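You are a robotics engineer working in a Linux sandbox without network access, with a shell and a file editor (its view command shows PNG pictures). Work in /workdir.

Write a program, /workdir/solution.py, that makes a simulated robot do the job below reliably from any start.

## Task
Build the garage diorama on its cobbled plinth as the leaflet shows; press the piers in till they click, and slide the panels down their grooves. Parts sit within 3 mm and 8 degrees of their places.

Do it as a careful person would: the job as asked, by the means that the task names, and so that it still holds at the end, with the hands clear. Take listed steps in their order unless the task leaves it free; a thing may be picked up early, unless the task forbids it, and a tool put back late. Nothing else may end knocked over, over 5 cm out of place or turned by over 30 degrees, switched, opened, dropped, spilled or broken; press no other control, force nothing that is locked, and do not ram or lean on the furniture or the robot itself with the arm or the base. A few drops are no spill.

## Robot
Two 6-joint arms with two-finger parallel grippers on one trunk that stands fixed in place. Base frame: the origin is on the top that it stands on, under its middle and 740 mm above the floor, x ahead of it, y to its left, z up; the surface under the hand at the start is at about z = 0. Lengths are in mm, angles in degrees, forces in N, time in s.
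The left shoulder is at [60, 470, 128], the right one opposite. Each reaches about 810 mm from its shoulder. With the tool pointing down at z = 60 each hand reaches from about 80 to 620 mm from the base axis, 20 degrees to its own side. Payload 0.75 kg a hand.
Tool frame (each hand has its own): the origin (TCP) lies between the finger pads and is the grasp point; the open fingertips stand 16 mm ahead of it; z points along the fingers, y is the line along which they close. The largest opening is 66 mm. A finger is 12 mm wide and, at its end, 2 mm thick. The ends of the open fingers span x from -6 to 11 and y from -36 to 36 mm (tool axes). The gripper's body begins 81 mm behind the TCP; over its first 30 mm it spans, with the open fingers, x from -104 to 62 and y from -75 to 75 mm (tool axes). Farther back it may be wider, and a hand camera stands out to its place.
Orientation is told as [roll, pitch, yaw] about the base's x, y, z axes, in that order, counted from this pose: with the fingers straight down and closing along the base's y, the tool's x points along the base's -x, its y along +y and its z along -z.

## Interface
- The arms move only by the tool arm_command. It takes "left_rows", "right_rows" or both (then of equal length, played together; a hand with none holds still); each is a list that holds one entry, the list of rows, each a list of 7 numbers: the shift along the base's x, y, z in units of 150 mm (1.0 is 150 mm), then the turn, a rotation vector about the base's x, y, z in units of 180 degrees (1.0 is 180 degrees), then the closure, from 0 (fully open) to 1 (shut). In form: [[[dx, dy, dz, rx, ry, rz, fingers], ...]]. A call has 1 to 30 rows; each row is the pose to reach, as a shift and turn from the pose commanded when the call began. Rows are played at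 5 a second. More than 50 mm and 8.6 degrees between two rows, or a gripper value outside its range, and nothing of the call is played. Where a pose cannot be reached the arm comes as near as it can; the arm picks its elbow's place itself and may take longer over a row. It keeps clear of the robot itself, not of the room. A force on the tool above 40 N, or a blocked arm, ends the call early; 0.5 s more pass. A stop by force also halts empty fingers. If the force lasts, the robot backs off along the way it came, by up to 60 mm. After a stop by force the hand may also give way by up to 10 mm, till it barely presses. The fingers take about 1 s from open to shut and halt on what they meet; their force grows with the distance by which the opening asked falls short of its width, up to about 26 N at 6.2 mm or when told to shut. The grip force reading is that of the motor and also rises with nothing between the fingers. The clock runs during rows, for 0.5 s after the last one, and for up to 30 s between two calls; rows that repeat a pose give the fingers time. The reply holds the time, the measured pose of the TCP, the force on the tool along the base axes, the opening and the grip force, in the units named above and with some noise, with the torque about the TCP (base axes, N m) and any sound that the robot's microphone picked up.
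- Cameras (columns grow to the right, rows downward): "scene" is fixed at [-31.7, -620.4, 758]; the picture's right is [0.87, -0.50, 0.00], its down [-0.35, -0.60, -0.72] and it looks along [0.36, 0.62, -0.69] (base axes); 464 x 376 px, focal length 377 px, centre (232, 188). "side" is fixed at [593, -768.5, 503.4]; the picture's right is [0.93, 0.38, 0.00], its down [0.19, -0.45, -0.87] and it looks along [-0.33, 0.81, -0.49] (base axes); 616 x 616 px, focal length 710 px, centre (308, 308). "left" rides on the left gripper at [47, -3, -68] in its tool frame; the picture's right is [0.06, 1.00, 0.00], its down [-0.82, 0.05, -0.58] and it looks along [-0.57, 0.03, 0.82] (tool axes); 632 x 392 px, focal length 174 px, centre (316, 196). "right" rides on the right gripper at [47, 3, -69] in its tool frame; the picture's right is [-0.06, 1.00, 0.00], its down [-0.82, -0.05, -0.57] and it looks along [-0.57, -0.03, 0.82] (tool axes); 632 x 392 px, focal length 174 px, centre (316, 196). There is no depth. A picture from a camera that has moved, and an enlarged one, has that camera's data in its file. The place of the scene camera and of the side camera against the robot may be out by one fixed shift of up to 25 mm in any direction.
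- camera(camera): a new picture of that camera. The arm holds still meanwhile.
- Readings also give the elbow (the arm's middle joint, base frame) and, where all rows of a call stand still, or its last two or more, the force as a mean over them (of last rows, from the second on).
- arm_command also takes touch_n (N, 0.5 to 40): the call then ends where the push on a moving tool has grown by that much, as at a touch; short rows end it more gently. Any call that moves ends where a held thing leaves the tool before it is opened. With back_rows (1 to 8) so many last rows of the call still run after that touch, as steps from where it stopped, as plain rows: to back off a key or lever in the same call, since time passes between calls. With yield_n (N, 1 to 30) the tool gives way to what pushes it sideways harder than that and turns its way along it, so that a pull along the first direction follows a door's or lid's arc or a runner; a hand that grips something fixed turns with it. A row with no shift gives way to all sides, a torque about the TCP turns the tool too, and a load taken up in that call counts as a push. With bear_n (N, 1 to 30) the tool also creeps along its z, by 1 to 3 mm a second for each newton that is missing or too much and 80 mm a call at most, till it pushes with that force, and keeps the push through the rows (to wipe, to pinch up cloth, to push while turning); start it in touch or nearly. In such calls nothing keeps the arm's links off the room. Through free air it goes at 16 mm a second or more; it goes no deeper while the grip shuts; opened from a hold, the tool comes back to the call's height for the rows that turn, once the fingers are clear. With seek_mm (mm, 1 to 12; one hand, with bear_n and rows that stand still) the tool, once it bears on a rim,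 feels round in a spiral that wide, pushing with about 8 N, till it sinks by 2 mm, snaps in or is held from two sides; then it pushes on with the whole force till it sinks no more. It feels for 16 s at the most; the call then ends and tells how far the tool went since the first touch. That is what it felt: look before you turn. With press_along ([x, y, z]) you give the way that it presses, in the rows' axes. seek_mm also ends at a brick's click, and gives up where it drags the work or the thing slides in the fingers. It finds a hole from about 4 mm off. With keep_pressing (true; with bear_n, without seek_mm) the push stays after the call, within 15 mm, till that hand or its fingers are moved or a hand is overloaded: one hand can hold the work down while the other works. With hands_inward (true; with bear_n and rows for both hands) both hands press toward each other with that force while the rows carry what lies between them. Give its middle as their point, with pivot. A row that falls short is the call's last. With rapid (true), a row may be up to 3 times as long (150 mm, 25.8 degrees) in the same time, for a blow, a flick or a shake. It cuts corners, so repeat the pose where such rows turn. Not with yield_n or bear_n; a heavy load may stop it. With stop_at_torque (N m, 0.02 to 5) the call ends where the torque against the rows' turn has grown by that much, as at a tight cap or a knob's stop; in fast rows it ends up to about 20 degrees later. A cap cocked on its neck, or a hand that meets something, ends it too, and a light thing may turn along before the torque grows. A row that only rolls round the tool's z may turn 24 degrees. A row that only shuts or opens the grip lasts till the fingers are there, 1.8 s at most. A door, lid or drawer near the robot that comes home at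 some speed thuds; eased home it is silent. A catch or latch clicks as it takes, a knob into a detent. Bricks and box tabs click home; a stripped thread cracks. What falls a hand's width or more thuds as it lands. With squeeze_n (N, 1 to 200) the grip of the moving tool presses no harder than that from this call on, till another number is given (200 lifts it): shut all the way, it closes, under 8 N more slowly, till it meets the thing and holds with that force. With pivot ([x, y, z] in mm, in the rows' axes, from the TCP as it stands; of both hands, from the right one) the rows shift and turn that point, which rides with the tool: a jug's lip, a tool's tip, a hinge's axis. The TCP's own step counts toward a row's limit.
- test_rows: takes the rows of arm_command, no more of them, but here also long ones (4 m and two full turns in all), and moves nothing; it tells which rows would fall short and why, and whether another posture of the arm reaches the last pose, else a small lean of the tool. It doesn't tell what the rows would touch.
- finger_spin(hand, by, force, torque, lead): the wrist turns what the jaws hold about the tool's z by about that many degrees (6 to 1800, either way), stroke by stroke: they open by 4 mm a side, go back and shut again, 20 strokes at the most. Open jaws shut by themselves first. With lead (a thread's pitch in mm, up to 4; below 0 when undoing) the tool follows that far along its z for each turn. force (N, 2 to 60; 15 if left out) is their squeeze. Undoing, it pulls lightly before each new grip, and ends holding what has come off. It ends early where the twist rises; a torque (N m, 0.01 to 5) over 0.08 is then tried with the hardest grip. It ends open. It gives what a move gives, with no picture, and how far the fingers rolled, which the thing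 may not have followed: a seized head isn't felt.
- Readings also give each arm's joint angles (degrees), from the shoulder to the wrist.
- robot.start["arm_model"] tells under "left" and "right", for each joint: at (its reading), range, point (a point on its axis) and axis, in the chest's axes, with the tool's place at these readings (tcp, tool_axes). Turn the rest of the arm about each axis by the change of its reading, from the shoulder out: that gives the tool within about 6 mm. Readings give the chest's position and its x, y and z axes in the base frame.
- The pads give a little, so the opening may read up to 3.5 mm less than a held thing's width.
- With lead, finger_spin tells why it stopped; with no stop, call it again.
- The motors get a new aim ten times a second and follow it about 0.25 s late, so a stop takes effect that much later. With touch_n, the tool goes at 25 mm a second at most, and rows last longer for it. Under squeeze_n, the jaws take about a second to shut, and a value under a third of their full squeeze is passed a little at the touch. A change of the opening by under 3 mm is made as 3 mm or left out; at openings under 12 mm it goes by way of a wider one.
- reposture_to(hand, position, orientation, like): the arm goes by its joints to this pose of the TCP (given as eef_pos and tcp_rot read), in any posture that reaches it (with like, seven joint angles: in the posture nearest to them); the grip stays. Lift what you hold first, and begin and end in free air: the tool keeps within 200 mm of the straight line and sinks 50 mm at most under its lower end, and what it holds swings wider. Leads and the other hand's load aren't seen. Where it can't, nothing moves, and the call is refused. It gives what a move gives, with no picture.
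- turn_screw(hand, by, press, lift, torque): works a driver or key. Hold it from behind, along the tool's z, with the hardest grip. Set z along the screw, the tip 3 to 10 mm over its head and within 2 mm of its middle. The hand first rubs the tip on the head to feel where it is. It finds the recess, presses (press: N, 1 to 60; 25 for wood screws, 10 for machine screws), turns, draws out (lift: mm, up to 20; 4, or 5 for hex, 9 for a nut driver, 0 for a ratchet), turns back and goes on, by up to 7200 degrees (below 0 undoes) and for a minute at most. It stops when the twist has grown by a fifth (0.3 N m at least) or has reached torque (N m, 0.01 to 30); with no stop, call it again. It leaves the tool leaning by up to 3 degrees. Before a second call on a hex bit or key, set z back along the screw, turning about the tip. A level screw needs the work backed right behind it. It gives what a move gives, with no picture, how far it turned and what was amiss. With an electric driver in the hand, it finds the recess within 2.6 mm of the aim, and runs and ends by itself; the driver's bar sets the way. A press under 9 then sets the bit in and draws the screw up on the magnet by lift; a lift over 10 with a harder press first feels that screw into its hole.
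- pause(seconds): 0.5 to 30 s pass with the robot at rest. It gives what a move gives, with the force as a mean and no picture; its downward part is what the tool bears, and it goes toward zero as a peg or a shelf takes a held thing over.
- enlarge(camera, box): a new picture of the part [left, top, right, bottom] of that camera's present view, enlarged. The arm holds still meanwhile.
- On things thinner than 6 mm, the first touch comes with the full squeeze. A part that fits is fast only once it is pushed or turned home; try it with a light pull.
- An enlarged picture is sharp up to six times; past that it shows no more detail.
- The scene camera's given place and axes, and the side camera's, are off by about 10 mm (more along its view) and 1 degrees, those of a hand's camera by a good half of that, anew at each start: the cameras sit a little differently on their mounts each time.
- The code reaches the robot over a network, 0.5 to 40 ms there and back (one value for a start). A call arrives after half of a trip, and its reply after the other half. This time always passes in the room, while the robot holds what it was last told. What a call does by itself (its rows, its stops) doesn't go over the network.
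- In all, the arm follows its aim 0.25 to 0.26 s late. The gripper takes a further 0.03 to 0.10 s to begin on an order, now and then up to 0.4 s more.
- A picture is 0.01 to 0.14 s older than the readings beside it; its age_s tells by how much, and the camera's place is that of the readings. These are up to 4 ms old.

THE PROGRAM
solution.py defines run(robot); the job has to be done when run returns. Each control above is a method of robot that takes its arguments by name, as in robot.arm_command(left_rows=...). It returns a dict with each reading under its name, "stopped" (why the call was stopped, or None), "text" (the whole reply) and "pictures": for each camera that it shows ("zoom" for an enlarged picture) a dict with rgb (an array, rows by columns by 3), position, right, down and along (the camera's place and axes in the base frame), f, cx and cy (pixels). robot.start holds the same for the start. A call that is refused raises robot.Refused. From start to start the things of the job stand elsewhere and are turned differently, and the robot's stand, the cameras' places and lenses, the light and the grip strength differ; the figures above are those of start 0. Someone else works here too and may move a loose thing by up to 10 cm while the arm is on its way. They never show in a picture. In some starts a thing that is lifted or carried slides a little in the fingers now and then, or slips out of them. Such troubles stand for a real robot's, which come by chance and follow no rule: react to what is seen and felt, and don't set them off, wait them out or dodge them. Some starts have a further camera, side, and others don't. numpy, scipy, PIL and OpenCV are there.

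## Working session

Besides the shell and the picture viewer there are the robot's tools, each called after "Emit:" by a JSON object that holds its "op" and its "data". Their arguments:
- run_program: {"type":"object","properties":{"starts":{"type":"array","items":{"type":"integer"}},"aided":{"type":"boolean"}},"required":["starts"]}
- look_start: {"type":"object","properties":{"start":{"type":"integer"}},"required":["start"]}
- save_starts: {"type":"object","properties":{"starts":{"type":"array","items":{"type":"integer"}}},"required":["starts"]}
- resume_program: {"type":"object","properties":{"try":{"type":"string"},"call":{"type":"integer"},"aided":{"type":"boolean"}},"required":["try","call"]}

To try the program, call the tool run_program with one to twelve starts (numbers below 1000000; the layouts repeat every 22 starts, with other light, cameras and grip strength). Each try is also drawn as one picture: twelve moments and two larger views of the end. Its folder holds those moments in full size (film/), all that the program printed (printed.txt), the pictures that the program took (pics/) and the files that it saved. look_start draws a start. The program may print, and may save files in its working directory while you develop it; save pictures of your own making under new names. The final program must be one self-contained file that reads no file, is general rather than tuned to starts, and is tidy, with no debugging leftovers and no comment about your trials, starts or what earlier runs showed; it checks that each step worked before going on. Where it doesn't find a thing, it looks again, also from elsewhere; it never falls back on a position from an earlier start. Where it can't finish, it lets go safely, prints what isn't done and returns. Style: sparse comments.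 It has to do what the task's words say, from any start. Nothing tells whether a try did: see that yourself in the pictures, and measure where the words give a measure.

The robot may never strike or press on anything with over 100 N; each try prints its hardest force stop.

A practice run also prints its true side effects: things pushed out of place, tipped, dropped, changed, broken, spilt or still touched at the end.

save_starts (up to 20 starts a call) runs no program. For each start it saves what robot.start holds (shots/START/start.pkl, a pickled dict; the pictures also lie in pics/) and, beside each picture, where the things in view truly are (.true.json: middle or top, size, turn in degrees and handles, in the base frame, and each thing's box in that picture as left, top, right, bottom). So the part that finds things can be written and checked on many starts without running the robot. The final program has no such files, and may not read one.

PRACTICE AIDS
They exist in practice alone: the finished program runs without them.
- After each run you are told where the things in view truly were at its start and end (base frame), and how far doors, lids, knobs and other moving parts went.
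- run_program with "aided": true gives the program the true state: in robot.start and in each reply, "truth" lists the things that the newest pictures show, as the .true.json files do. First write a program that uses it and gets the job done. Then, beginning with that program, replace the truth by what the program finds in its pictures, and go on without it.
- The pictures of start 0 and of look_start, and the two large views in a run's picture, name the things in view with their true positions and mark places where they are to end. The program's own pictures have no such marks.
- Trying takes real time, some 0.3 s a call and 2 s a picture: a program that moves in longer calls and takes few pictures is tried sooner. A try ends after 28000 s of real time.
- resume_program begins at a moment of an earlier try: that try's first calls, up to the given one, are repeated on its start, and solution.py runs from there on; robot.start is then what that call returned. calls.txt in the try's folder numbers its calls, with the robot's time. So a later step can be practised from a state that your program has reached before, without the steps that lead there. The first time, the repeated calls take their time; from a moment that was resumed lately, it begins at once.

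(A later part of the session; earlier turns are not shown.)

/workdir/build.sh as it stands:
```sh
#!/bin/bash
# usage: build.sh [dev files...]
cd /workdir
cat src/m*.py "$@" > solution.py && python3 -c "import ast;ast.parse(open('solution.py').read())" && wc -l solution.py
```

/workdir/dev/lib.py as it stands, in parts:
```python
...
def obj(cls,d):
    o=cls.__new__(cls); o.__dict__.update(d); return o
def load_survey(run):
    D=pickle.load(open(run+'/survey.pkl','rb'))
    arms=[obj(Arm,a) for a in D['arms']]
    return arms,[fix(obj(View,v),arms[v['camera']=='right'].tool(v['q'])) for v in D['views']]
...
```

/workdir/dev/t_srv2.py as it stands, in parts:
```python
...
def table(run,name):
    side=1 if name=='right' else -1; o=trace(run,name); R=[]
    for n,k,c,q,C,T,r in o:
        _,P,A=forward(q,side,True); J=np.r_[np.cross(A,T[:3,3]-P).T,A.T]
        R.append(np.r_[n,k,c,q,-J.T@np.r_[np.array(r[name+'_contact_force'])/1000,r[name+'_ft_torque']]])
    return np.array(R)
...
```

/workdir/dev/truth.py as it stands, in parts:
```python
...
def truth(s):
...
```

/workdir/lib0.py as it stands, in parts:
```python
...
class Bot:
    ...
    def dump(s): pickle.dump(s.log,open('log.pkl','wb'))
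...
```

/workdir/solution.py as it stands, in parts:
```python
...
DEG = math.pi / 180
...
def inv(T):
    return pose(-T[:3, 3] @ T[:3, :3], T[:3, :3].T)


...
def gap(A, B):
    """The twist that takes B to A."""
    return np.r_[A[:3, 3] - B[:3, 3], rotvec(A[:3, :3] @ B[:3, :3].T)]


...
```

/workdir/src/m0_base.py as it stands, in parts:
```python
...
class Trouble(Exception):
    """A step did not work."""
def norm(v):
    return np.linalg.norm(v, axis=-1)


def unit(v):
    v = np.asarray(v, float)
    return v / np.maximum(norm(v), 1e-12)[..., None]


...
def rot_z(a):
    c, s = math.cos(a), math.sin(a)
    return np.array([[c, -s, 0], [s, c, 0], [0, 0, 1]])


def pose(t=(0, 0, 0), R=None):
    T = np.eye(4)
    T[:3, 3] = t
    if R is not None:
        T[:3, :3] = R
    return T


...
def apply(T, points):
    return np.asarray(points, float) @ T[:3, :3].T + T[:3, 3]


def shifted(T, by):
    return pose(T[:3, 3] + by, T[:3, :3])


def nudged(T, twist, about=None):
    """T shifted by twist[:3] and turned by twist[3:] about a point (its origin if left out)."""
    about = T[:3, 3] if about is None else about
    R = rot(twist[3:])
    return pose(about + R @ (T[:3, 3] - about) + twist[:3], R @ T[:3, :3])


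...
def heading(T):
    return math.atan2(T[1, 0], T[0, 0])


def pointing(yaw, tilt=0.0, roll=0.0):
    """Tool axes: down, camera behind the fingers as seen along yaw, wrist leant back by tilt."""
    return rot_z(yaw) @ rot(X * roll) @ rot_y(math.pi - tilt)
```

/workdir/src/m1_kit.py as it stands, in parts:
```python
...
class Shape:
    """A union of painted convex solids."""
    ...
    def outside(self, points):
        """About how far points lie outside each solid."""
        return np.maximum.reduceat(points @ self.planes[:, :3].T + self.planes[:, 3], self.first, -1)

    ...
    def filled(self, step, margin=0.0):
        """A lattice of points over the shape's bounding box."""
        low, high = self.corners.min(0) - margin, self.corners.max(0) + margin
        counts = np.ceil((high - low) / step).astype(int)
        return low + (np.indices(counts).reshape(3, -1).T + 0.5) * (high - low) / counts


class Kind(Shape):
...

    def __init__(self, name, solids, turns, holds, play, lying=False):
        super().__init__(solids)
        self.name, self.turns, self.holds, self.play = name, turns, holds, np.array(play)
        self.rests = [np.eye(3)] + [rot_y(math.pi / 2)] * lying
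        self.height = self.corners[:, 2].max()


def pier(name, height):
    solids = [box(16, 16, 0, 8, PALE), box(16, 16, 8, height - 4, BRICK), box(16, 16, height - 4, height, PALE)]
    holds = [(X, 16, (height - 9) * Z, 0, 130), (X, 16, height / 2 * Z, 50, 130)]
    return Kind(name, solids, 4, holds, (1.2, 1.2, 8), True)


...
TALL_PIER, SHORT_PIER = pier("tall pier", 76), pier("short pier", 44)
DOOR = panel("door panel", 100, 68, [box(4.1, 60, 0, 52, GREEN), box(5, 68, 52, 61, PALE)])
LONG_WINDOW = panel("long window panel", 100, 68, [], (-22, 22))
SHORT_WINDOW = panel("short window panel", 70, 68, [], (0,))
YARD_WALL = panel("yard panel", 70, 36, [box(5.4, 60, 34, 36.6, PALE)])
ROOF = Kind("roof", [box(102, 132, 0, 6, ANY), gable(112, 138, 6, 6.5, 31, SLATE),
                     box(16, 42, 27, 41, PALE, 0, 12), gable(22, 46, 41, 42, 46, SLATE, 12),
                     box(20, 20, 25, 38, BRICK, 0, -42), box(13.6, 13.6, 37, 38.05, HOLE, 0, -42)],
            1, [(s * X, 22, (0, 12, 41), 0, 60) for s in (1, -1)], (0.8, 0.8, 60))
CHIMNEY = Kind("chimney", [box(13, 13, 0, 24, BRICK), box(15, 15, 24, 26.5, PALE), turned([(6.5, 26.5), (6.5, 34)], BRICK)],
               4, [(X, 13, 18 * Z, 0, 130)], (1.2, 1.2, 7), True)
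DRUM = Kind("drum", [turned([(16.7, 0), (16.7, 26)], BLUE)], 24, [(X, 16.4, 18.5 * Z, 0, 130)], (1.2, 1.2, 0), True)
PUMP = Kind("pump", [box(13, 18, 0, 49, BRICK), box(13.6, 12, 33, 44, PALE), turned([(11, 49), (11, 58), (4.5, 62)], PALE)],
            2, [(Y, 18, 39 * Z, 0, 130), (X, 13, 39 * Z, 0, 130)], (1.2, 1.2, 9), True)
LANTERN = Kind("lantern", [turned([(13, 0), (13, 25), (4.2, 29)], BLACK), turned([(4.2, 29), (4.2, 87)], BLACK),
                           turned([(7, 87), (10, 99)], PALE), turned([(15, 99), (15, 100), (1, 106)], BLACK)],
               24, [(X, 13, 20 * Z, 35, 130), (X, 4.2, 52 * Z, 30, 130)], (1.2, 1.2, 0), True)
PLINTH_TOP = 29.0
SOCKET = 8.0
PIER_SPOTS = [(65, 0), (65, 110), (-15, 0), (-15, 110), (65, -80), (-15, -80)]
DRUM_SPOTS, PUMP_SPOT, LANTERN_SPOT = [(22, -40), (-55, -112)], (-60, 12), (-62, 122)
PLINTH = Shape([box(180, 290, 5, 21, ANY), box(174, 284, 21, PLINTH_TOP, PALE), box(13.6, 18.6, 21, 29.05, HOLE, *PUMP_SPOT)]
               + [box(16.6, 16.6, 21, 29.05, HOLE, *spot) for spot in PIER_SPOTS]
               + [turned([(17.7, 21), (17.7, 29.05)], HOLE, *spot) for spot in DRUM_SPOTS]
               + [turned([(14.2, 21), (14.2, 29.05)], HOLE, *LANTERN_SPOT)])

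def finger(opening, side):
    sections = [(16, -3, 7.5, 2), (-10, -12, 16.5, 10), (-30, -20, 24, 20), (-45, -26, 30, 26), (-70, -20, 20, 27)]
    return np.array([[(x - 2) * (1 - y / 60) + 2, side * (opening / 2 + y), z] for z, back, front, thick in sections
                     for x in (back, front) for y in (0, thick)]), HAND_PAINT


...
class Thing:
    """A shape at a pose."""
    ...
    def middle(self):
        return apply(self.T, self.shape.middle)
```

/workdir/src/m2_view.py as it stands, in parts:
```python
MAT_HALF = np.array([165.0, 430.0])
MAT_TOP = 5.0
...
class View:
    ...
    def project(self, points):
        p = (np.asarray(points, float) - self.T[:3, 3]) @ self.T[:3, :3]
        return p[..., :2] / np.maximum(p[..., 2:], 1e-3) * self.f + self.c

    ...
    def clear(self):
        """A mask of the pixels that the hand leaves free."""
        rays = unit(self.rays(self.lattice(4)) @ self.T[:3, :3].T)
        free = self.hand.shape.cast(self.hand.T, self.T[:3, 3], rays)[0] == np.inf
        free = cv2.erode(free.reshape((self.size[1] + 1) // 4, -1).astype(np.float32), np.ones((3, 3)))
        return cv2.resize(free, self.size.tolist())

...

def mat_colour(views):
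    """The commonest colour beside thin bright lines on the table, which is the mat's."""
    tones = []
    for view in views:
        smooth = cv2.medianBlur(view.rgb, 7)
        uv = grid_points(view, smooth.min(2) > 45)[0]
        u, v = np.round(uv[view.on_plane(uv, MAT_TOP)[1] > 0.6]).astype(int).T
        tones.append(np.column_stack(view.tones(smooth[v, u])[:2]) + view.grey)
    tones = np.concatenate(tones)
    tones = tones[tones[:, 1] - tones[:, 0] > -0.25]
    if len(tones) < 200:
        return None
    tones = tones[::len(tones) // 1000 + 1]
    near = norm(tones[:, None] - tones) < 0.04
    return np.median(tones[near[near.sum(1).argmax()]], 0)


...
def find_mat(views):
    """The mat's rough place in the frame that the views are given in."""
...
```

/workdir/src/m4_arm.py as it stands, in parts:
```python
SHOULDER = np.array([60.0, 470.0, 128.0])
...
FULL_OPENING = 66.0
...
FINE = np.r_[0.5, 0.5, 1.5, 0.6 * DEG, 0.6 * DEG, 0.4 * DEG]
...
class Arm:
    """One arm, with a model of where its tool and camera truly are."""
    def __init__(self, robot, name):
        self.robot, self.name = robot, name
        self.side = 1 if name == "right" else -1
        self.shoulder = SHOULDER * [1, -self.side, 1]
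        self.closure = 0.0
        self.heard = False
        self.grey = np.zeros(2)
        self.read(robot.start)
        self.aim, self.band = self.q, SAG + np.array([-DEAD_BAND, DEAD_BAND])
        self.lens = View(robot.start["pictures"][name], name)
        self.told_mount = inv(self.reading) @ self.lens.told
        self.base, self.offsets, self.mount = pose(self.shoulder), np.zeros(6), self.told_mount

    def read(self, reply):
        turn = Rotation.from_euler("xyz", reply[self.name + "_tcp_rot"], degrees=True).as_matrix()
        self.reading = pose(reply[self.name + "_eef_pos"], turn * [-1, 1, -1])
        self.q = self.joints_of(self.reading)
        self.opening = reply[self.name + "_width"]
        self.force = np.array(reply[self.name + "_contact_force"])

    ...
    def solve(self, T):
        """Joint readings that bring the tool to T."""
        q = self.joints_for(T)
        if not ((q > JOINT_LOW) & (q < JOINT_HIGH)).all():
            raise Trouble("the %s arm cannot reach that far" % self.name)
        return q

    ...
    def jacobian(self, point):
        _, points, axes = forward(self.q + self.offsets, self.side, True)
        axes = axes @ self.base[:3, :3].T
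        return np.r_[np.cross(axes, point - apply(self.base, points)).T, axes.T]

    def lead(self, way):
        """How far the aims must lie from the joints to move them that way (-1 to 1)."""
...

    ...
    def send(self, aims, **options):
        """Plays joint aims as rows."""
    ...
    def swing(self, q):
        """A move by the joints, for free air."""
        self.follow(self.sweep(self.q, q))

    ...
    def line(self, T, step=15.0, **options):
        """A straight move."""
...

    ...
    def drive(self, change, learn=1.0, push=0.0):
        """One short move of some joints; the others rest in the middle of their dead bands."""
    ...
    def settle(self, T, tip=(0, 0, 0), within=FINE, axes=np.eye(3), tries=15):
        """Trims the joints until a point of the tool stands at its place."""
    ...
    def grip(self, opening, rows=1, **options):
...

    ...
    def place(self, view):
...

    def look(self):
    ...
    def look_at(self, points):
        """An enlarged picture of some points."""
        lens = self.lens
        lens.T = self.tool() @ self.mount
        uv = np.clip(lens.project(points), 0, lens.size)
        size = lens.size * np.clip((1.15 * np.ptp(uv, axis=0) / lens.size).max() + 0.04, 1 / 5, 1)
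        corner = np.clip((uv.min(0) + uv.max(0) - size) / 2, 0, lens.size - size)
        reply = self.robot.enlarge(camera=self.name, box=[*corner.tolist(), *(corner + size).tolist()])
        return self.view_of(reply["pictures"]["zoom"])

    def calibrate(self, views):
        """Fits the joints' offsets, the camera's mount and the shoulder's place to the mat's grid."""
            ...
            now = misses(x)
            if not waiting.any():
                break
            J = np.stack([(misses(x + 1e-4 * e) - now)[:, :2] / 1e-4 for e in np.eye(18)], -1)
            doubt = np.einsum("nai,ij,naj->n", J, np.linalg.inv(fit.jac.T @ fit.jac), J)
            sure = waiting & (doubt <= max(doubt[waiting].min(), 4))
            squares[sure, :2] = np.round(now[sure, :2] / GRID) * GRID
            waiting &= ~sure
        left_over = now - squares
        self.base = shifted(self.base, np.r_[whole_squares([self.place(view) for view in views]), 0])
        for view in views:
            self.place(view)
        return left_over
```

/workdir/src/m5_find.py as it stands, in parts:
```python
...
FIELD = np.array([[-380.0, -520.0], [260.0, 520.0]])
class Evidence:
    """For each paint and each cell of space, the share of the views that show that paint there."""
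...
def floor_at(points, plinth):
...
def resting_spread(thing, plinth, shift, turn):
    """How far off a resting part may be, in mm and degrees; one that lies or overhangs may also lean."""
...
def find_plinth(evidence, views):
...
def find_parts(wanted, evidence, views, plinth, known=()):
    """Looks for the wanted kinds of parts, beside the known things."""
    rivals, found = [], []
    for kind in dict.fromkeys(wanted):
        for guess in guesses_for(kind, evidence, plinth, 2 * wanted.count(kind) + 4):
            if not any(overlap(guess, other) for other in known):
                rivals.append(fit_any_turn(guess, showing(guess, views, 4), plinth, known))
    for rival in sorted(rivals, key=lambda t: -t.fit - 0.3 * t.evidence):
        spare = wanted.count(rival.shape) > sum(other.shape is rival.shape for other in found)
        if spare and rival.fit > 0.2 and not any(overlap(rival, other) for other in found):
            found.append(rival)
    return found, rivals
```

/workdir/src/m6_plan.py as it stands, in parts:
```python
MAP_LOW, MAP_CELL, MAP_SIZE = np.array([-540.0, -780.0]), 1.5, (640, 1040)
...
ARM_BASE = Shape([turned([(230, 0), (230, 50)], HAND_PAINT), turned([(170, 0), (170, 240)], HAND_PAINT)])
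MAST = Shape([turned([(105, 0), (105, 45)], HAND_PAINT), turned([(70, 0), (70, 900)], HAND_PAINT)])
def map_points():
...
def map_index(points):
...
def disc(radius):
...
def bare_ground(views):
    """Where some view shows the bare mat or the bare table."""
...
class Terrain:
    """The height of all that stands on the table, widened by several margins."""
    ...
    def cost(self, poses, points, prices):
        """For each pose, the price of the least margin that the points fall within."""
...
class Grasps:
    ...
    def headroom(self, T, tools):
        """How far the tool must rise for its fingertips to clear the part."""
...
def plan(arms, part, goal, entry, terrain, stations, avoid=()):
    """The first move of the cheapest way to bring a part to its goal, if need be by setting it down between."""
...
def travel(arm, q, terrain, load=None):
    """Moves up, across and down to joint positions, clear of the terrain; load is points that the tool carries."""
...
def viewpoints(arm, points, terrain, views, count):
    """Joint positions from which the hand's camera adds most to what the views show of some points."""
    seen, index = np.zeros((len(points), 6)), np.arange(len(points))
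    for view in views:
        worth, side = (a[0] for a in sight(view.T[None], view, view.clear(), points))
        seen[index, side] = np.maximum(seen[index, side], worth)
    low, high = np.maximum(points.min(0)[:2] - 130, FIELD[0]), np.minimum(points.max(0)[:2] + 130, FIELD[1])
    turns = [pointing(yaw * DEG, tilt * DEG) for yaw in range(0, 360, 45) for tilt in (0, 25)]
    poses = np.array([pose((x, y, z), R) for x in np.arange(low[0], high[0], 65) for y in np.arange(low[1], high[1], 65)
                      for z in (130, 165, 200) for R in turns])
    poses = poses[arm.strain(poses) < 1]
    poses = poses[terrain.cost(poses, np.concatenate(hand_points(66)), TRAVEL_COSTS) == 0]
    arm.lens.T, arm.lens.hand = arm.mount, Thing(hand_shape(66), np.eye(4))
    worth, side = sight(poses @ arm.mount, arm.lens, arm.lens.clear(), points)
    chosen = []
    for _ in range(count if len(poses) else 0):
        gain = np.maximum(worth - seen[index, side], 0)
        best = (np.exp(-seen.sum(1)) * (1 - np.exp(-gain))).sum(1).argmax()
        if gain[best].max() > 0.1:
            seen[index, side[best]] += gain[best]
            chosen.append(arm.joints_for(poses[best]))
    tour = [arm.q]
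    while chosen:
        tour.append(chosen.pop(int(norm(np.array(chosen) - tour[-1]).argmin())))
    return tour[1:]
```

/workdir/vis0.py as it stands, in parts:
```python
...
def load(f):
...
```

```bash
cd /workdir && cat > src/m7_bench.py <<'EOF'


# Places of the left hand over the mat (x, y, z, yaw, tilt, roll); the right hand mirrors them.
SURVEY = [(0, 300, 170, 0, 0, 0), (40, 260, 150, -60, 10, 10), (10, 330, 160, 70, -10, 0), (-40, 200, 210, -130, 0, -10),
          (-150, 230, 170, -100, 20, 0), (-190, 90, 170, -170, -10, 10), (-130, 130, 170, 30, -15, 0),
          (-80, 100, 150, 0, 25, -10), (30, 100, 140, -45, 0, 0), (-20, 20, 160, -80, 15, 15), (60, 30, 150, -45, 30, 0),
          (70, 160, 150, -150, -10, -10), (90, 280, 140, -90, -10, 0)]
REST = (-90, 400, 230, 0, 0, 0)


def over_mat(arm, x, y, z, yaw, tilt, roll):
    return arm.solve(pose([x, -arm.side * y, z], pointing(-arm.side * yaw * DEG, tilt * DEG, -arm.side * roll * DEG)))


def covered(things, margin):
    """The map's cells within a margin of some things."""
    mask = np.zeros(MAP_SIZE, np.uint8)
    for thing in things:
        cells = np.rint((apply(thing.T, thing.shape.corners)[:, :2] - MAP_LOW) / MAP_CELL).astype(np.int32)
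        cv2.fillConvexPoly(mask, cv2.convexHull(cells[:, ::-1].copy()), 1)
    return cv2.dilate(mask, disc(margin)) > 0


class Bench:
    """The arms, and what is known of the table."""

    def __init__(self, robot):
        self.arms = [Arm(robot, name) for name in ("left", "right")]
        self.busy = self.plinth = None
        self.fixtures, self.loose, self.built = [], [], []
        self.bare = np.zeros(MAP_SIZE, bool)
        self.floor = np.float32(MAT_TOP) * (np.abs(map_points()) < MAT_HALF).all(2)
        self.ground = self.floor

    def things(self, without=None):
        return [thing for thing in [self.plinth, *self.built, *self.loose] if thing and thing is not without]

    def terrain(self, without=None, wary=True):
        return Terrain(self.fixtures + self.things(without), self.ground if wary else self.floor)

    def missing(self):
        kinds = [place.kind for place in PLACES]
        for part in self.loose + self.built:
            kinds.remove(part.shape)
        return kinds

    def use(self, arm):
        """Takes the other arm out of the way."""
        other = self.busy
        if other not in (arm, None):
            travel(other, over_mat(other, *REST), self.terrain(wary=False))
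        self.busy = arm

    def survey(self):
        """Calibrates both arms on the mat, then finds the plinth and the parts."""
        for arm in self.arms:
            arm.lens.grey = arm.grey = mat_colour([arm.lens], arm.grey)
        to_mat, views = inv(find_mat([arm.lens for arm in self.arms])), []
        for arm in self.arms:
            arm.base = to_mat @ arm.base
            arm.swing(over_mat(arm, *REST))
        for arm in self.arms:
            own = []
            for stop in SURVEY:
                arm.swing(over_mat(arm, *stop))
                own.append(arm.look())
            arm.grey = mat_colour(own, arm.grey)
            arm.calibrate([arm.place(view) for view in own])
            arm.swing(over_mat(arm, *REST))
            views += own
        feet = [arm.base[:3, 3] * [1, 1, 0] for arm in self.arms]
        trunk = (feet[0] + feet[1]) / 2 - SHOULDER[0] * unit(np.cross(feet[0] - feet[1], Z))
        self.fixtures = [Thing(ARM_BASE, pose(foot)) for foot in feet] + [Thing(MAST, pose(trunk))]
        self.plinth = find_plinth(Evidence(views, np.array([-MAT_HALF, MAT_HALF])), views)
        self.map_ground(views)
        self.search(FIELD, views, 3)
        self.map_ground(views)

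    def map_ground(self, views):
        """Marks what is neither bare nor a known thing: low stands on the mat, and anything beside it."""
        self.bare |= bare_ground(views)
        unknown = ~self.bare & ~covered(self.things() + self.fixtures, 16)
        unknown = cv2.morphologyEx(unknown.astype(np.uint8), cv2.MORPH_OPEN, disc(3))
        depth = MAP_CELL * cv2.distanceTransform(unknown * (self.floor == 0), cv2.DIST_L2, 3)
        self.ground = self.floor + np.maximum(9 * unknown, np.minimum(4 * depth, 20 + 2 * depth)).astype(np.float32)

    def look_over(self, points, views, count):
        """Adds views of some points, each from the arm that is nearer to them."""
        terrain = self.terrain()
        distances = np.array([norm(points - arm.base[:3, 3]) for arm in self.arms])
        for arm, distance in sorted(zip(self.arms, distances), key=lambda pair: pair[0] is not self.busy):
            near = points[distance <= distances.min(0)]
            for q in viewpoints(arm, near, terrain, views, math.ceil(count * len(near) / len(points))) if len(near) else []:
                self.use(arm)
                arm.closure = 0.0
                travel(arm, q, terrain)
                views.append(arm.look())

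    def search(self, area, views, rounds):
        """Looks over an area from more and more places till no part is missing."""
        for _ in range(rounds):
            points = map_points()[::8, ::8]
            unknown = ~bare_ground(views) & ~covered(self.things() + self.fixtures, 10)
            unknown = cv2.morphologyEx(unknown.astype(np.uint8), cv2.MORPH_OPEN, disc(3))
            wide = cv2.morphologyEx(unknown, cv2.MORPH_OPEN, disc(45)) * (self.ground > 60) * bool(views)
            open_to = cv2.dilate(unknown & ~cv2.dilate(wide, disc(20)), disc(6))[::8, ::8] > 0
            points = points[open_to & ((points > area[0]) & (points < area[1])).all(2)]
            if len(points):
                self.look_over(np.c_[points, np.full(len(points), 25.0)], views, 4 + int(np.ptp(area, axis=0).prod() / 6e4))
            evidence = Evidence(views, area)
            self.plinth = self.plinth or find_plinth(evidence, views)
            if self.plinth:
                self.loose += find_parts(self.missing(), evidence, views, self.plinth, self.built + self.loose)
            if not self.missing():
                return

    def stations(self, part, terrain):
        """Free and level places to stand a part on: some that both arms reach, and some near it."""
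        kind = part.shape
        foot = kind.filled(5.0, 4.0)
        foot = foot[foot[:, 2] == foot[0, 2]] * [1, 1, 0]
        level = (self.bare & (self.floor > 0)) | covered([self.plinth, part], 2)
        spots = np.array(list(itertools.product(range(-150, 151, 15), range(-405, 406, 15))), float)
        found = []
        for yaw in np.arange(0, 360 / kind.turns, 30) * DEG:
            poses = np.array([pose([*spot, z], rot_z(yaw)) for spot, z in zip(spots, floor_at(spots, self.plinth))])
            points = foot @ rot_z(yaw).T + poses[:, None, :3, 3]
            free = (level.ravel()[map_index(points)] & (floor_at(points, self.plinth) == points[..., 2])).all(1)
            free &= terrain.cost(poses, foot + 9.5 * Z, (1, 1, 1, 0)) == 0
            poses = [T for T, p in zip(poses[free], points[free])
                     if PLINTH.outside(apply(inv(self.plinth.T), p) - Z)[:, 2:].min() > 0]
            for way in (lambda T: max(norm(T[:3, 3] - arm.base[:3, 3]) for arm in self.arms),
                        lambda T: norm(T[:3, 3] - part.middle)):
                chosen = []
                for T in sorted(poses, key=way):
                    if len(chosen) < 6 and all(norm(T[:3, 3] - other[:3, 3]) > 44 for other in chosen):
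                        chosen.append(T)
                found += chosen
        return found
EOF
python3 - <<'EOF'
import re
p='/workdir/src/m2_view.py'; s=open(p).read()
s=s.replace('''def mat_colour(views):
    """The commonest colour beside thin bright lines on the table, which is the mat's."""''','''def mat_colour(views, guess):
    """The commonest colour beside thin bright lines on the table, which is the mat's."""''')
s=s.replace('''    if len(tones) < 200:
        return None
    tones = tones[::''','''    if len(tones) < 200:
        return guess
    tones = tones[::''')
open(p,'w').write(s)
p='/workdir/src/m5_find.py'; s=open(p).read()
s=s.replace("    return found, rivals\n","    return found\n")
open(p,'w').write(s)
p='/workdir/src/m4_arm.py'; s=open(p).read()
s=s.replace("        left_over = now - squares\n","").replace("        return left_over\n","")
open(p,'w').write(s)
p='/workdir/src/m6_plan.py'; s=open(p).read()
s=s.replace("for z in (130, 165, 200) for R in turns])","for z in (150, 190) for R in turns])")
open(p,'w').write(s)
p='/workdir/src/m1_kit.py'; s=open(p).read()
s=s.replace('''

def finger(opening, side):''','''

class Place:
    """Where a part belongs on the plinth; entry is how far it goes down into its seat."""

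    def __init__(self, kind, x, y, z, entry, yaw=0):
        self.kind, self.entry = kind, entry
        self.T = pose([x, y, z], rot_z(yaw * DEG))


# In the leaflet's order.
PLACES = ([Place(kind, *spot, PLINTH_TOP - SOCKET, SOCKET) for kind, spot in zip([TALL_PIER] * 4 + [SHORT_PIER] * 2, PIER_SPOTS)]
          + [Place(LONG_WINDOW, 65, 55, PLINTH_TOP, 68), Place(DOOR, -15, 55, PLINTH_TOP, 68),
             Place(SHORT_WINDOW, 25, 0, PLINTH_TOP, 68, 90), Place(SHORT_WINDOW, 25, 110, PLINTH_TOP, 68, 90),
             Place(YARD_WALL, 65, -40, PLINTH_TOP, 36), Place(YARD_WALL, 25, -80, PLINTH_TOP, 36, 90),
             Place(ROOF, 25, 55, 91, 6), Place(CHIMNEY, 25, 13, 121, 8)]
          + [Place(kind, *spot, PLINTH_TOP - SOCKET, SOCKET)
             for kind, spot in zip([DRUM, DRUM, PUMP, LANTERN], [*DRUM_SPOTS, PUMP_SPOT, LANTERN_SPOT])])


def finger(opening, side):''')
open(p,'w').write(s)
EOF
cat > dev/t_plan.py <<'EOF'
exec(open('/workdir/dev/lib.py').read()); exec(open('/workdir/dev/truth.py').read())
import sys
def bench_of(run):
    arms,views=load_survey('runs/'+run)
    b=obj(Bench,dict(arms=arms,busy=None,plinth=None,fixtures=[],loose=[],built=[],bare=np.zeros(MAP_SIZE,bool)))
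    b.ground=b.floor=np.float32(MAT_TOP) * (np.abs(map_points()) < MAT_HALF).all(2)
    feet = [arm.base[:3, 3] * [1, 1, 0] for arm in arms]
    trunk = (feet[0] + feet[1]) / 2 - SHOULDER[0] * unit(np.cross(feet[0] - feet[1], Z))
    b.fixtures = [Thing(ARM_BASE, pose(foot)) for foot in feet] + [Thing(MAST, pose(trunk))]
    for a in arms: a.lens=[v for v in views if v.camera==a.name][0]; a.lens=obj(View,dict(a.lens.__dict__))
    return b,views
def draw(h,name='v/a.png'):
    im=cv2.applyColorMap((np.sqrt(np.clip(h,0,200)/200)*255).astype(np.uint8),cv2.COLORMAP_TURBO)[::-1,::-1]; cv2.imwrite('/workdir/'+name,im)
if __name__=='__main__':
    b,views=bench_of(sys.argv[1]); s=int(sys.argv[1].split('start')[1])
    t=time.time(); E=Evidence(views); b.plinth=find_plinth(E,views); b.loose=[t for t in truth(s) if not t.lying]+find_parts([SHORT_PIER]*2,E,views,b.plinth,truth(s)); print(time.time()-t)
    t=time.time(); b.map_ground(views); print('ground',time.time()-t)
    t=time.time(); T=b.terrain(); print('terrain',time.time()-t); draw(T.levels[0].reshape(MAP_SIZE))
    pickle.dump((b.plinth.T,[(t.shape.name,t.T) for t in b.loose],b.bare,b.ground),open('/tmp/b%d.pkl'%s,'wb'))
EOF
python3 dev/t_plan.py 018_start0
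```

```text
9.047134160995483
ground 0.7894558906555176
terrain 0.12544751167297363
```

View /workdir/v/a.png

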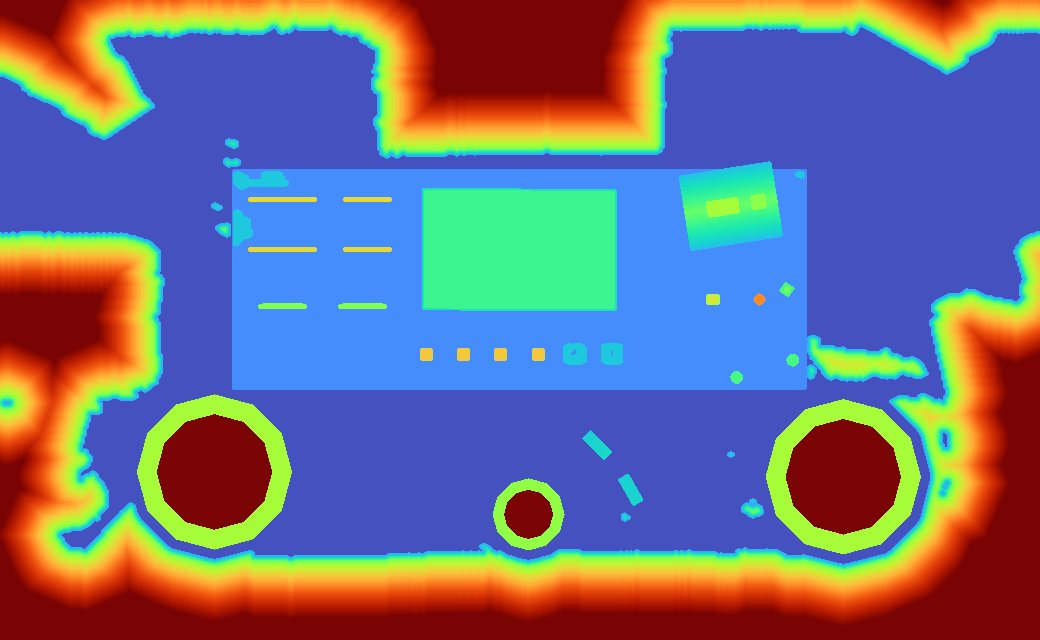

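```bash
cd /workdir
cat > dev/t_plan2.py <<'EOF'
__name__='x'
exec(open('/workdir/dev/t_plan.py').read())
KINDS={p.kind.name:p.kind for p in PLACES}
def desc(T):
    return 'lean %.0f az %.0f z %.0f'%(np.arccos(-T[2,2])/DEG, math.atan2(-T[1,0],-T[0,0])/DEG, T[2,3])
def simulate(b,verbose=True):
    out=[]
    for place in PLACES:
        goal=b.plinth.T@place.T
        c=sorted([p for p in b.loose if p.shape is place.kind],key=lambda p:norm(p.middle-goal[:3,3]))
        if not c: print('none',place.kind.name); continue
        part=c[0]
        for k in range(5):
            t=time.time(); terrain=b.terrain(part)
            m=plan(b.arms,part,goal,place.entry,terrain,lambda: b.stations(part,terrain))
            if m is None: print('NO PLAN',place.kind.name,part.middle,part.T[:3,2]); break
            W0=part.T@m.turn@m.grasp; W1=m.target@m.grasp
            if verbose: print('%-12s %-5s cost %.1f %s | %s | %s  at %s yaw %.0f (%.1fs)'%(place.kind.name[:12],m.arm.name,m.cost,desc(W0),desc(W1),'goal' if m.final else 'station',m.target[:3,3].round(),heading(m.target)/DEG,time.time()-t))
            if k==0: out.append('%s %.1f'%(place.kind.name[:5],m.cost))
            part.T=m.target
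            if m.final: break
            out[-1]+='*'
        part.T=goal; b.loose.remove(part); b.built.append(part)
    return out
if 1:
    b,views=bench_of(sys.argv[1]); s=int(sys.argv[1].split('start')[1])
    pT,loose,b.bare,b.ground=pickle.load(open('/tmp/b%d.pkl'%s,'rb')); b.plinth=Thing(PLINTH,pT); b.loose=[Thing(KINDS[n],T) for n,T in loose]
    simulate(b)
EOF
python3 dev/t_plan2.py 018_start0
```

```text
tall pier    left  cost 0.6 lean 20 az -90 z 81 | lean 20 az -90 z 97 | goal  at [110.   0.  21.] yaw -0 (0.2s)
tall pier    left  cost 0.0 lean 5 az -90 z 81 | lean 5 az -0 z 96 | goal  at [110. 110.  21.] yaw 90 (0.1s)
tall pier    left  cost 0.1 lean 13 az -90 z 81 | lean 12 az -90 z 97 | goal  at [30.  0. 21.] yaw -0 (0.1s)
tall pier    left  cost 0.0 lean 5 az -90 z 81 | lean 5 az -90 z 96 | goal  at [ 30. 110.  21.] yaw -0 (0.1s)
short pier   right cost 3.5 lean 29 az -136 z 18 | lean 58 az 90 z 64 | goal  at [110. -80.  21.] yaw 180 (0.1s)
short pier   right cost 4.0 lean 26 az 30 z 17 | lean 65 az 90 z 50 | goal  at [ 30. -80.  21.] yaw 180 (0.1s)
long window  left  cost 0.4 lean 20 az -90 z 74 | lean 20 az -90 z 98 | goal  at [110.  55.  29.] yaw -0 (0.2s)
door panel   left  cost 0.0 lean 5 az -90 z 74 | lean 5 az -90 z 97 | goal  at [30. 55. 29.] yaw -0 (0.1s)
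short window left  cost 0.7 lean 25 az -90 z 74 | lean 25 az -0 z 97 | goal  at [70.  0. 29.] yaw 90 (0.1s)
short window left  cost 0.0 lean 0 az -90 z 74 | lean 0 az 180 z 97 | goal  at [ 70. 110.  29.] yaw -90 (0.1s)
yard panel   left  cost 2.0 lean 0 az -90 z 41 | lean 0 az -90 z 42 | station  at [-150.  -15.    5.] yaw 0 (0.4s)
yard panel   right cost 0.5 lean 20 az 90 z 42 | lean 20 az 90 z 66 | goal  at [110. -40.  29.] yaw 180 (0.1s)
yard panel   left  cost 2.8 lean 40 az 90 z 41 | lean 40 az -0 z 65 | goal  at [ 70. -80.  29.] yaw 90 (0.1s)
roof         right cost 1.7 lean 40 az 99 z 54 | lean 40 az 90 z 140 | goal  at [70. 55. 91.] yaw -0 (0.2s)
chimney      right cost 1.6 lean 28 az 145 z 32 | lean 28 az 90 z 147 | goal  at [ 70.  13. 121.] yaw 180 (0.2s)
drum         right cost 0.9 lean 13 az -95 z 32 | lean 13 az 90 z 48 | goal  at [ 67. -40.  21.] yaw 180 (0.2s)
drum         right cost 0.7 lean 13 az -117 z 32 | lean 13 az 60 z 48 | goal  at [ -10. -112.   21.] yaw 150 (0.1s)
pump         right cost 0.6 lean 13 az -0 z 53 | lean 13 az -0 z 69 | goal  at [-15.  12.  21.] yaw -0 (0.2s)
lantern      right cost 1.4 lean 35 az -90 z 65 | lean 35 az 60 z 81 | goal  at [-17. 122.  21.] yaw 150 (0.1s)
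```

```bash
cd /workdir && cat > src/m8_carry.py <<'EOF'


LIFTING_JOINT = np.eye(6)[1]


class Lost(Trouble):
    """A part is not where it was thought to be."""


class Carry:
    """A part's way from where it rests to its target, in the fingers of one arm."""

    def __init__(self, bench, part, move):
        self.bench, self.part, self.move = bench, part, move
        self.arm, self.kind, self.goal = move.arm, part.shape, move.target
        self.others = bench.things(part)
        self.hold = None

    def offset(self):
        """Where the held part is, seen from its goal."""
        return gap(inv(self.goal) @ self.arm.tool() @ self.hold, np.eye(4))

    def tool_for(self, height):
        return shifted(self.goal, height * Z) @ inv(self.hold)

    def clear_of(self, T, tool):
        return shifted(tool, grasps_of(self.kind).headroom(T, tool) * Z)

    def sight(self, T, spread, frame=None):
        """Measures the part, which should be at T, in a close picture."""
        view = self.arm.look_at(apply(T, self.kind.corners))
        return fit(Thing(self.kind, T), [view], spread, self.others, frame)

    def approach(self):
        """Goes over the part and makes sure of its place; gives the tool's pose for the grasp."""
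        arm, part, move = self.arm, self.part, self.move
        self.bench.use(arm)
        arm.closure = 1 - move.opening / FULL_OPENING
        travel(arm, arm.solve(self.clear_of(part.T, part.T @ move.turn @ move.grasp)), self.bench.terrain(wary=move.wary))
        if abs(arm.opening - move.opening) > 3:
            arm.grip(move.opening)
        seen = self.sight(part.T, resting_spread(part, self.bench.plinth, 1.2, 70 / self.kind.radius))
        if seen.fit < 0.1:
            raise Lost("the %s has moved" % self.kind.name)
        part.T = seen.T
        return part.T @ move.turn @ move.grasp

    def take(self, rise):
        arm, tool = self.arm, self.approach()
        arm.line(tool, step=10)
        arm.settle(tool, within=FINE * [1.6, 1.2, 0.8, 1.5, 1.5, 2], axes=tool[:3, :3], tries=8)
        arm.grip(0)
        if abs(arm.opening + 1 - self.move.width) > 2:
            raise Lost("the fingers miss the %s" % self.kind.name)
        # Closing centres and squares the part between the pads, and leaves the rest of the error.
        error = gap(inv(tool) @ arm.tool(), np.eye(4)) * [1, 0, 1, 0, 1, 0]
        self.hold = inv(self.move.grasp @ nudged(np.eye(4), error))
        start = arm.tool()
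        arm.line(shifted(start, rise * Z), step=6)
        self.measure()

    def check_hold(self):
        if abs(self.arm.opening + 1 - self.move.width) > 2.4 or self.arm.opening < 1.5:
            self.hold = None
            raise Lost("the %s has slipped out" % self.kind.name)

    def measure(self):
        """Finds how the part sits in the fingers."""
        self.check_hold()
        tool = self.arm.tool()
        seen = self.sight(tool @ self.hold, [0.7, 0.3, 0.7, 0.3, 1.0, 0.7], tool)
        self.hold = inv(tool) @ seen.T

    def bring(self, height):
        """Carries the part to a height over its goal."""
        load = apply(self.hold, np.r_[self.kind.corners, self.kind.marks[::3, 0]])
        travel(self.arm, self.arm.solve(self.tool_for(height)), self.bench.terrain(self.part, self.move.wary), load)
        self.measure()

    def sight_seat(self):
        """Corrects the goal by a look at what the part is to stand on, from where the arm now is."""
        seat = self.bench.seat_for(self.kind)
        others = [Thing(self.kind, self.arm.tool() @ self.hold)] + [t for t in self.others if t not in seat.members]
        views = [self.arm.look(), self.arm.look_at(apply(self.goal, self.kind.corners) + 25 * np.r_[np.eye(3), -np.eye(3)][:, None])]
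        seen = fit(Thing(seat.shape, seat.T), views, [0.8, 0.8, 0.5, 0.15, 0.15, 0.25], others, self.goal)
        self.goal = seen.T @ inv(seat.T) @ self.goal

    def touch_down(self, aim, entry):
        """Lowers the part by one joint alone, which keeps its line; tells whether it sank past the entry."""
        arm, tip = self.arm, self.hold[:3, 3]
        across, along, half = self.kind.play
        within = np.r_[0.7 * across, 0.6 * along, 1.3, 0.6 * DEG, 0.6 * DEG, min(0.55 * across / (half + 0.1), 3 * DEG)]
        q = arm.solve(self.goal @ pose([aim[0], aim[1], entry], rot_z(aim[2])) @ inv(self.hold))
        down = LIFTING_JOINT / -arm.jacobian(apply(arm.tool(), tip))[2, 1]
        arm.settle(arm.tool(q - 2.6 * down), tip, within, self.goal[:3, :3])
        for _ in range(6):
            before = self.offset()[2] - entry
            arm.drive(down * min(before + 4.5, 4.5), learn=float(before > 1.2))
            self.check_hold()
            after = self.offset()[2] - entry
            if after < -2.5 or (before < 1.2 and before - after < 0.4):
                break
        return after < -2.5

    def insert(self, entry):
        """Tries the likeliest spots for the seat, one after another, till the part goes home."""
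        across, along, half = self.kind.play

        def fits(miss):
            return (np.abs(miss[..., 0]) + half * np.abs(miss[..., 2]) < across) & (np.abs(miss[..., 1]) < along)

        spots = np.random.default_rng(0).standard_t(4, size=(700, 3)) * [0.55, 0.55, 0.3 * DEG]
        spots[0] = 0
        near, odds = fits(0.7 * (spots[:, None] - spots)), np.ones(len(spots))
        self.arm.line(self.tool_for(entry + 5), step=5)
        for attempt in range(24):
            sank = self.touch_down(spots[(near @ odds).argmax() if attempt else 0], entry)
            miss = self.offset()[[0, 1, 5]]
            if sank and self.slide(miss):
                return
            odds[fits(spots - miss)] *= 0.25
            if sank or attempt % 4 == 3:
                self.arm.line(self.tool_for(entry + 6), step=6, learn=False)
                self.measure()
        raise Trouble("the %s does not go into its seat" % self.kind.name)

    def slide(self, miss):
        """Slides the entered part down and presses it home; a pier must click."""
        arm, seat = self.arm, self.goal @ pose([miss[0], miss[1], 0], rot_z(miss[2]))
        arm.heard, height = False, np.inf
        while 1.5 < self.offset()[2] < height - 1:
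            height = self.offset()[2]
            arm.line(shifted(seat, max(height - 14, -1.5) * Z) @ inv(self.hold), step=4, learn=False)
        for push in range(3, 36 if self.kind.clicks else 16, 4):
            target = shifted(seat, (self.offset()[2] - 1) * Z) @ inv(self.hold)
            arm.drive(arm.solve(target) - arm.q, learn=0, push=push)
            self.check_hold()
            if arm.heard if self.kind.clicks else self.offset()[2] < 1.5:
                return True
            if push > 14 and self.offset()[2] > 4:
                break
        return False

    def stand(self):
        """Stands the part on a level place."""
        self.arm.line(self.tool_for(5), step=5)
        self.touch_down(np.zeros(3), 0)

    def let_go(self):
        """Opens the fingers and lifts them clear."""
        arm = self.arm
        if self.hold is not None:
            self.part.T = arm.tool() @ self.hold
        arm.send([arm.q + arm.lead(0)])
        arm.grip(self.move.opening)
        self.hold = None
        arm.line(self.clear_of(self.part.T, arm.tool()), step=10)

    def confirm(self):
        """Checks that the released part stands at its goal."""
        seen = self.sight(self.goal, [1, 1, 1, 1.5, 1.5, 2])
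        error = gap(seen.T, self.goal)
        self.part.T = self.move.target if self.move.final else self.goal
        if seen.fit < 0.05 or norm(error[:3]) > 3 or norm(error[3:]) > 6 * DEG:
            raise Lost("the %s does not stand right" % self.kind.name)


def choose(bench, place, avoid):
    """A part for a place and its next move."""
    goal = bench.plinth.T @ place.T
    parts = sorted((part for part in bench.loose if part.shape is place.kind), key=lambda part: norm(part.middle - goal[:3, 3]))
    for wary, part in itertools.product((True, False), parts):
        terrain = bench.terrain(part, wary)
        move = plan(bench.arms, part, goal, place.entry, terrain, lambda: bench.stations(part, terrain), avoid)
        if move:
            move.wary = wary
            return Carry(bench, part, move)
    raise Trouble("no %s is within reach" % place.kind.name if parts else "the %s is not to be seen" % place.kind.name)


def install(bench, place):
    avoid = []
    for _ in range(8):
        carry = choose(bench, place, avoid)
        entry = place.entry if carry.move.final else 0
        try:
            carry.take(24)
            carry.bring(entry + 14)
            if carry.move.final:
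                carry.sight_seat()
                carry.insert(entry)
            else:
                carry.stand()
            carry.let_go()
            carry.confirm()
        except Lost:
            avoid.append(carry.move.key)
            carry.let_go()
            bench.find_again(carry.part, carry.arm)
            continue
        if carry.move.final:
            bench.loose.remove(carry.part)
            bench.built.append(carry.part)
            return
    raise Trouble("the %s does not stay in hand or in place" % place.kind.name)


def run(robot):
    bench = Bench(robot)
    try:
        bench.survey()
        for place in PLACES:
            install(bench, place)
        print("The diorama is built.")
    except Trouble as trouble:
        print("Stopped, as %s." % trouble)
    bench.use(None)
EOF
python3 - <<'EOF'
p='/workdir/src/m7_bench.py'; s=open(p).read()
s=s.replace('''    def stations(self, part, terrain):''','''    def find_again(self, part, arm):
        """Looks for a part that has gone astray: where it was, under the hand, and then everywhere."""
        self.loose.remove(part)
        spots = np.array([part.middle[:2], arm.tool()[:2, 3]])
        for area, rounds in ((np.clip([spots.min(0) - 150, spots.max(0) + 150], *FIELD), 2), (FIELD, 2)):
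            if part.shape in self.missing():
                self.search(area, [], rounds)

    def seat_for(self, kind):
        """What a part's seat is fixed to, as one thing: the roof, or the plinth with its piers."""
        members = [self.plinth] + [part for part in self.built if part.shape.clicks]
        if kind is CHIMNEY:
            members = [part for part in self.built if part.shape is ROOF]
        seat = Thing(Shape([(apply(t.T, corners), paint) for t in members for corners, paint in t.shape.solids]), np.eye(4))
        seat.members = members
        return seat

    def stations(self, part, terrain):''')
open(p,'w').write(s)
p='/workdir/src/m1_kit.py'; s=open(p).read()
s=s.replace("def __init__(self, name, solids, turns, holds, play, lying=False):","def __init__(self, name, solids, turns, holds, play, lying=False, clicks=False):")
s=s.replace("        self.name, self.turns, self.holds, self.play = name, turns, holds, np.array(play)\n","        self.name, self.turns, self.holds, self.play, self.clicks = name, turns, holds, play, clicks\n")
s=s.replace("(1.2, 1.2, 8), True)","(1.2, 1.2, 8), True, True)")
open(p,'w').write(s)
p='/workdir/src/m4_arm.py'; s=open(p).read()
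s=s.replace("        uv = np.clip(lens.project(points), 0, lens.size)\n","        uv = np.clip(lens.project(np.reshape(points, (-1, 3))), 0, lens.size)\n")
open(p,'w').write(s)
EOF
cat > dev/trace.py <<'EOF'


# ---- development tracing ----
import pickle, time, json, traceback, os
np.set_printoptions(suppress=True, linewidth=200, precision=2)
U6 = np.array([1, 1, 1, 57.3, 57.3, 57.3])
TR = dict(robot=None, n=0, fits=[], bench=None, label='')
def note(*a): open('trace.txt', 'a').write('%4d %6.1f ' % (TR['robot'].n, TR['robot'].t) + ' '.join(str(x) for x in a) + '\n')
class Logged:
    def __init__(s, robot, n=0):
        s.robot = robot; s.start = robot.start; s.Refused = robot.Refused; s.log = []; s.n = n; s.t = 0
    def __getattr__(s, name):
        def call(**k):
            r = getattr(s.robot, name)(**k); s.n += 1; s.t = r.get('time', s.t)
            s.log.append(dict(n=s.n, name=name, args=k, reply={a: b for a, b in r.items() if a != 'pictures'}))
            x = ' | '.join(l for l in r.get('text', '').split('\n') if 'heard' in l)
            if r.get('stopped') or x: note('   !!', r.get('stopped') or '', x)
            return r
        return call
def save(name, o): pickle.dump(o, open(name + '.pkl', 'wb'))
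def vdict(v):
    d = dict(v.__dict__); h = d.pop('hand'); d['tool'] = h.T; d['opening'] = 2 * abs(h.shape.solids[0][0][0, 1]) - 1
    d['rgb'] = cv2.imencode('.png', d['rgb'])[1]; return d
def tdict(t): return (getattr(t.shape, 'name', 'plinth' if t.shape is PLINTH else 'seat'), t.T.copy())
def adict(a): return {k: v for k, v in a.__dict__.items() if k not in ('robot', 'lens')}
def bdict(b):
    return dict(arms=[adict(a) for a in b.arms], busy=b.busy and b.busy.name, plinth=b.plinth and b.plinth.T, fixtures=[t.T for t in b.fixtures], loose=[tdict(t) for t in b.loose],
                built=[tdict(t) for t in b.built], bare=np.packbits(b.bare), ground=np.round(b.ground).astype(np.uint16), n=TR['robot'].n)
def wrap(owner, name, before=None, after=None):
    f = owner[name] if isinstance(owner, dict) else getattr(owner, name)
    def g(*a, **k):
        c = before(*a, **k) if before else None
        try: r = f(*a, **k)
        except Trouble as e:
            if not hasattr(e, 'told'): e.told = 1; note('   TROUBLE in', name, e)
            raise
        if after: after(r, c, *a, **k)
        return r
    if isinstance(owner, dict): owner[name] = g
    else: setattr(owner, name, g)
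def fit_after(r, T0, thing, views, spread, others=(), frame=None, levels=None):
    import sys
    who = [sys._getframe(k).f_code.co_name for k in range(2, 6)]; who = [w for w in who if w in ('approach', 'measure', 'sight_seat', 'confirm', 'inspect')]
    if not who: return
    F = frame if frame is not None else pose(thing.middle); p = F[:3, 3] if who[0] == 'sight_seat' else apply(T0, (0, 0, 0))
    d = np.r_[(apply(thing.T @ inv(T0), p) - p) @ F[:3, :3], gap(thing.T, T0)[3:] @ F[:3, :3]] * U6
    note('   fit#%d' % len(TR['fits']), who[0], '%.2f' % thing.fit, d)
    TR['fits'].append(dict(who=who[0], name=tdict(thing)[0], T0=T0, T=thing.T, fit=thing.fit, views=[vdict(v) for v in views], spread=spread, others=[tdict(t) for t in others], frame=frame, n=TR['robot'].n))
wrap(globals(), 'fit', lambda thing, *a, **k: thing.T.copy(), fit_after)
def desc(T): return 'lean %.0f az %.0f' % (np.arccos(-T[2, 2]) / DEG, math.atan2(-T[1, 0], -T[0, 0]) / DEG)
def chose(c, _, bench, place, avoid):
    m = c.move; note('MOVE', c.kind.name, c.arm.name, 'cost %.1f' % m.cost, c.part.middle.round(), desc(c.part.T @ m.turn @ m.grasp), '->', m.target[:3, 3].round(), desc(m.target @ m.grasp), 'goal' if m.final else 'STATION', '' if m.wary else 'UNWARY')
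wrap(globals(), 'choose', None, chose)
def step_begin(bench, place, *a):
    k = PLACES.index(place); TR.setdefault('states', {})[k] = bdict(bench); note('==== step', k, place.kind.name); TR['label'] += ' %d:' % k
wrap(globals(), 'install', step_begin)
def touched(r, c, s, aim, entry):
    note('   touch', r, 'aim', aim * [1, 1, 57.3], 'off', s.offset() * U6 - [0, 0, entry, 0, 0, 0], 'Fz %.0f' % s.arm.force[2], 'calls', TR['robot'].n - c); TR['label'] += 'i' if r else '.'
wrap(Carry, 'touch_down', lambda *a: TR['robot'].n, touched)
wrap(Carry, 'slide', None, lambda r, c, s, miss: note('   slide', r, s.offset() * U6, 'F', s.arm.force, 'heard', s.arm.heard))
wrap(Carry, 'take', None, lambda r, c, s, *a: note('   took', 'w %.1f' % s.arm.opening, gap(s.hold, inv(s.move.grasp)) * U6))
for name in ('approach', 'bring', 'let_go', 'confirm', 'insert', 'stand'): wrap(Carry, name)
def searched(r, c, b, area, views, rounds):
    TR['searches'] = TR.get('searches', 0) + 1; TR['label'] += 'S'
    save('search%d' % TR['searches'], dict(views=[vdict(v) for v in views], area=area, bench=c))
    note('searched', np.ravel(area).round(), len(views), 'views; missing', [k.name for k in b.missing()])
    for t in b.loose: note('     ', t.shape.name, t.middle.round(1), 'up', t.T[:3, 2], 'yaw %.0f' % (heading(t.T) / DEG), 'fit %.2f' % t.fit)
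    if b.missing(): print('missing', [k.name for k in b.missing()])
wrap(Bench, 'search', lambda b, *a: bdict(b), searched)
KINDS = {p.kind.name: p.kind for p in PLACES}
def restore(bench, D):
    for a, d in zip(bench.arms, D['arms']): a.__dict__.update(d)
    bench.busy = {a.name: a for a in bench.arms}.get(D['busy']); bench.plinth = Thing(PLINTH, D['plinth'])
    bench.fixtures = [Thing(s, T) for s, T in zip((ARM_BASE, ARM_BASE, MAST), D['fixtures'])]
    bench.loose, bench.built = ([Thing(KINDS[n], T) for n, T in D[k]] for k in ('loose', 'built'))
    bench.bare = np.unpackbits(D['bare']).reshape(MAP_SIZE) > 0; bench.ground = D['ground'].astype(np.float32)
    for t in bench.built: t.place = PLACES[bench.built.index(t)]
real_run = run
def run(robot):
    TR['robot'] = robot = Logged(robot); t0 = time.time(); G = globals()
    if 'RESUME' in G:
        import zlib, base64
        k, D = pickle.loads(zlib.decompress(base64.b64decode(RESUME))); robot.n = D['n']
        for n in ('left', 'right'):
            robot.start.setdefault('pictures', {}).setdefault(n, dict(rgb=np.zeros((392, 632, 3), np.uint8), f=174, cx=316, cy=196, right=X, down=Y, along=Z, position=X))
        def survey(b):
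            restore(b, D)
            for a in b.arms: a.lens.f = a.lens_f
        Bench.survey = survey
        inst = install
        G['install'] = lambda bench, place, *a: inst(bench, place, *a) if PLACES.index(place) >= k else None
    if 'LAST' in G:
        inst2 = G['install']
        def limited(bench, place, *a):
            if PLACES.index(place) > LAST: TR.setdefault('states', {})[PLACES.index(place)] = bdict(bench); raise Trouble('dev stop')
            return inst2(bench, place, *a)
        G['install'] = limited
    wrap(Bench, '__init__', None, lambda r, c, b, robot: [setattr(a, 'lens_f', a.lens.f) for a in b.arms])
    try: real_run(robot)
    except Exception: print(traceback.format_exc()[-900:])
    finally:
        print(TR['label'], '| calls', robot.n, 't', robot.t, 'real %.0f' % (time.time() - t0))
        save('log', robot.log); save('fits', TR['fits']); save('states', TR.get('states', {}))
EOF
cat > dev/res.py <<'EOF'
# usage: res.py RUN STEP -> writes dev/_res.py, prints the call number
import sys,pickle,zlib,base64
D=pickle.load(open('/workdir/runs/%s/states.pkl'%sys.argv[1],'rb'))[int(sys.argv[2])]
open('/workdir/dev/_res.py','w').write('\nRESUME = %r\n'%base64.b64encode(zlib.compress(pickle.dumps((int(sys.argv[2]),D)),9)))
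print('call',D['n'])
EOF
./build.sh dev/trace.py
```

```text
1693 solution.py
```

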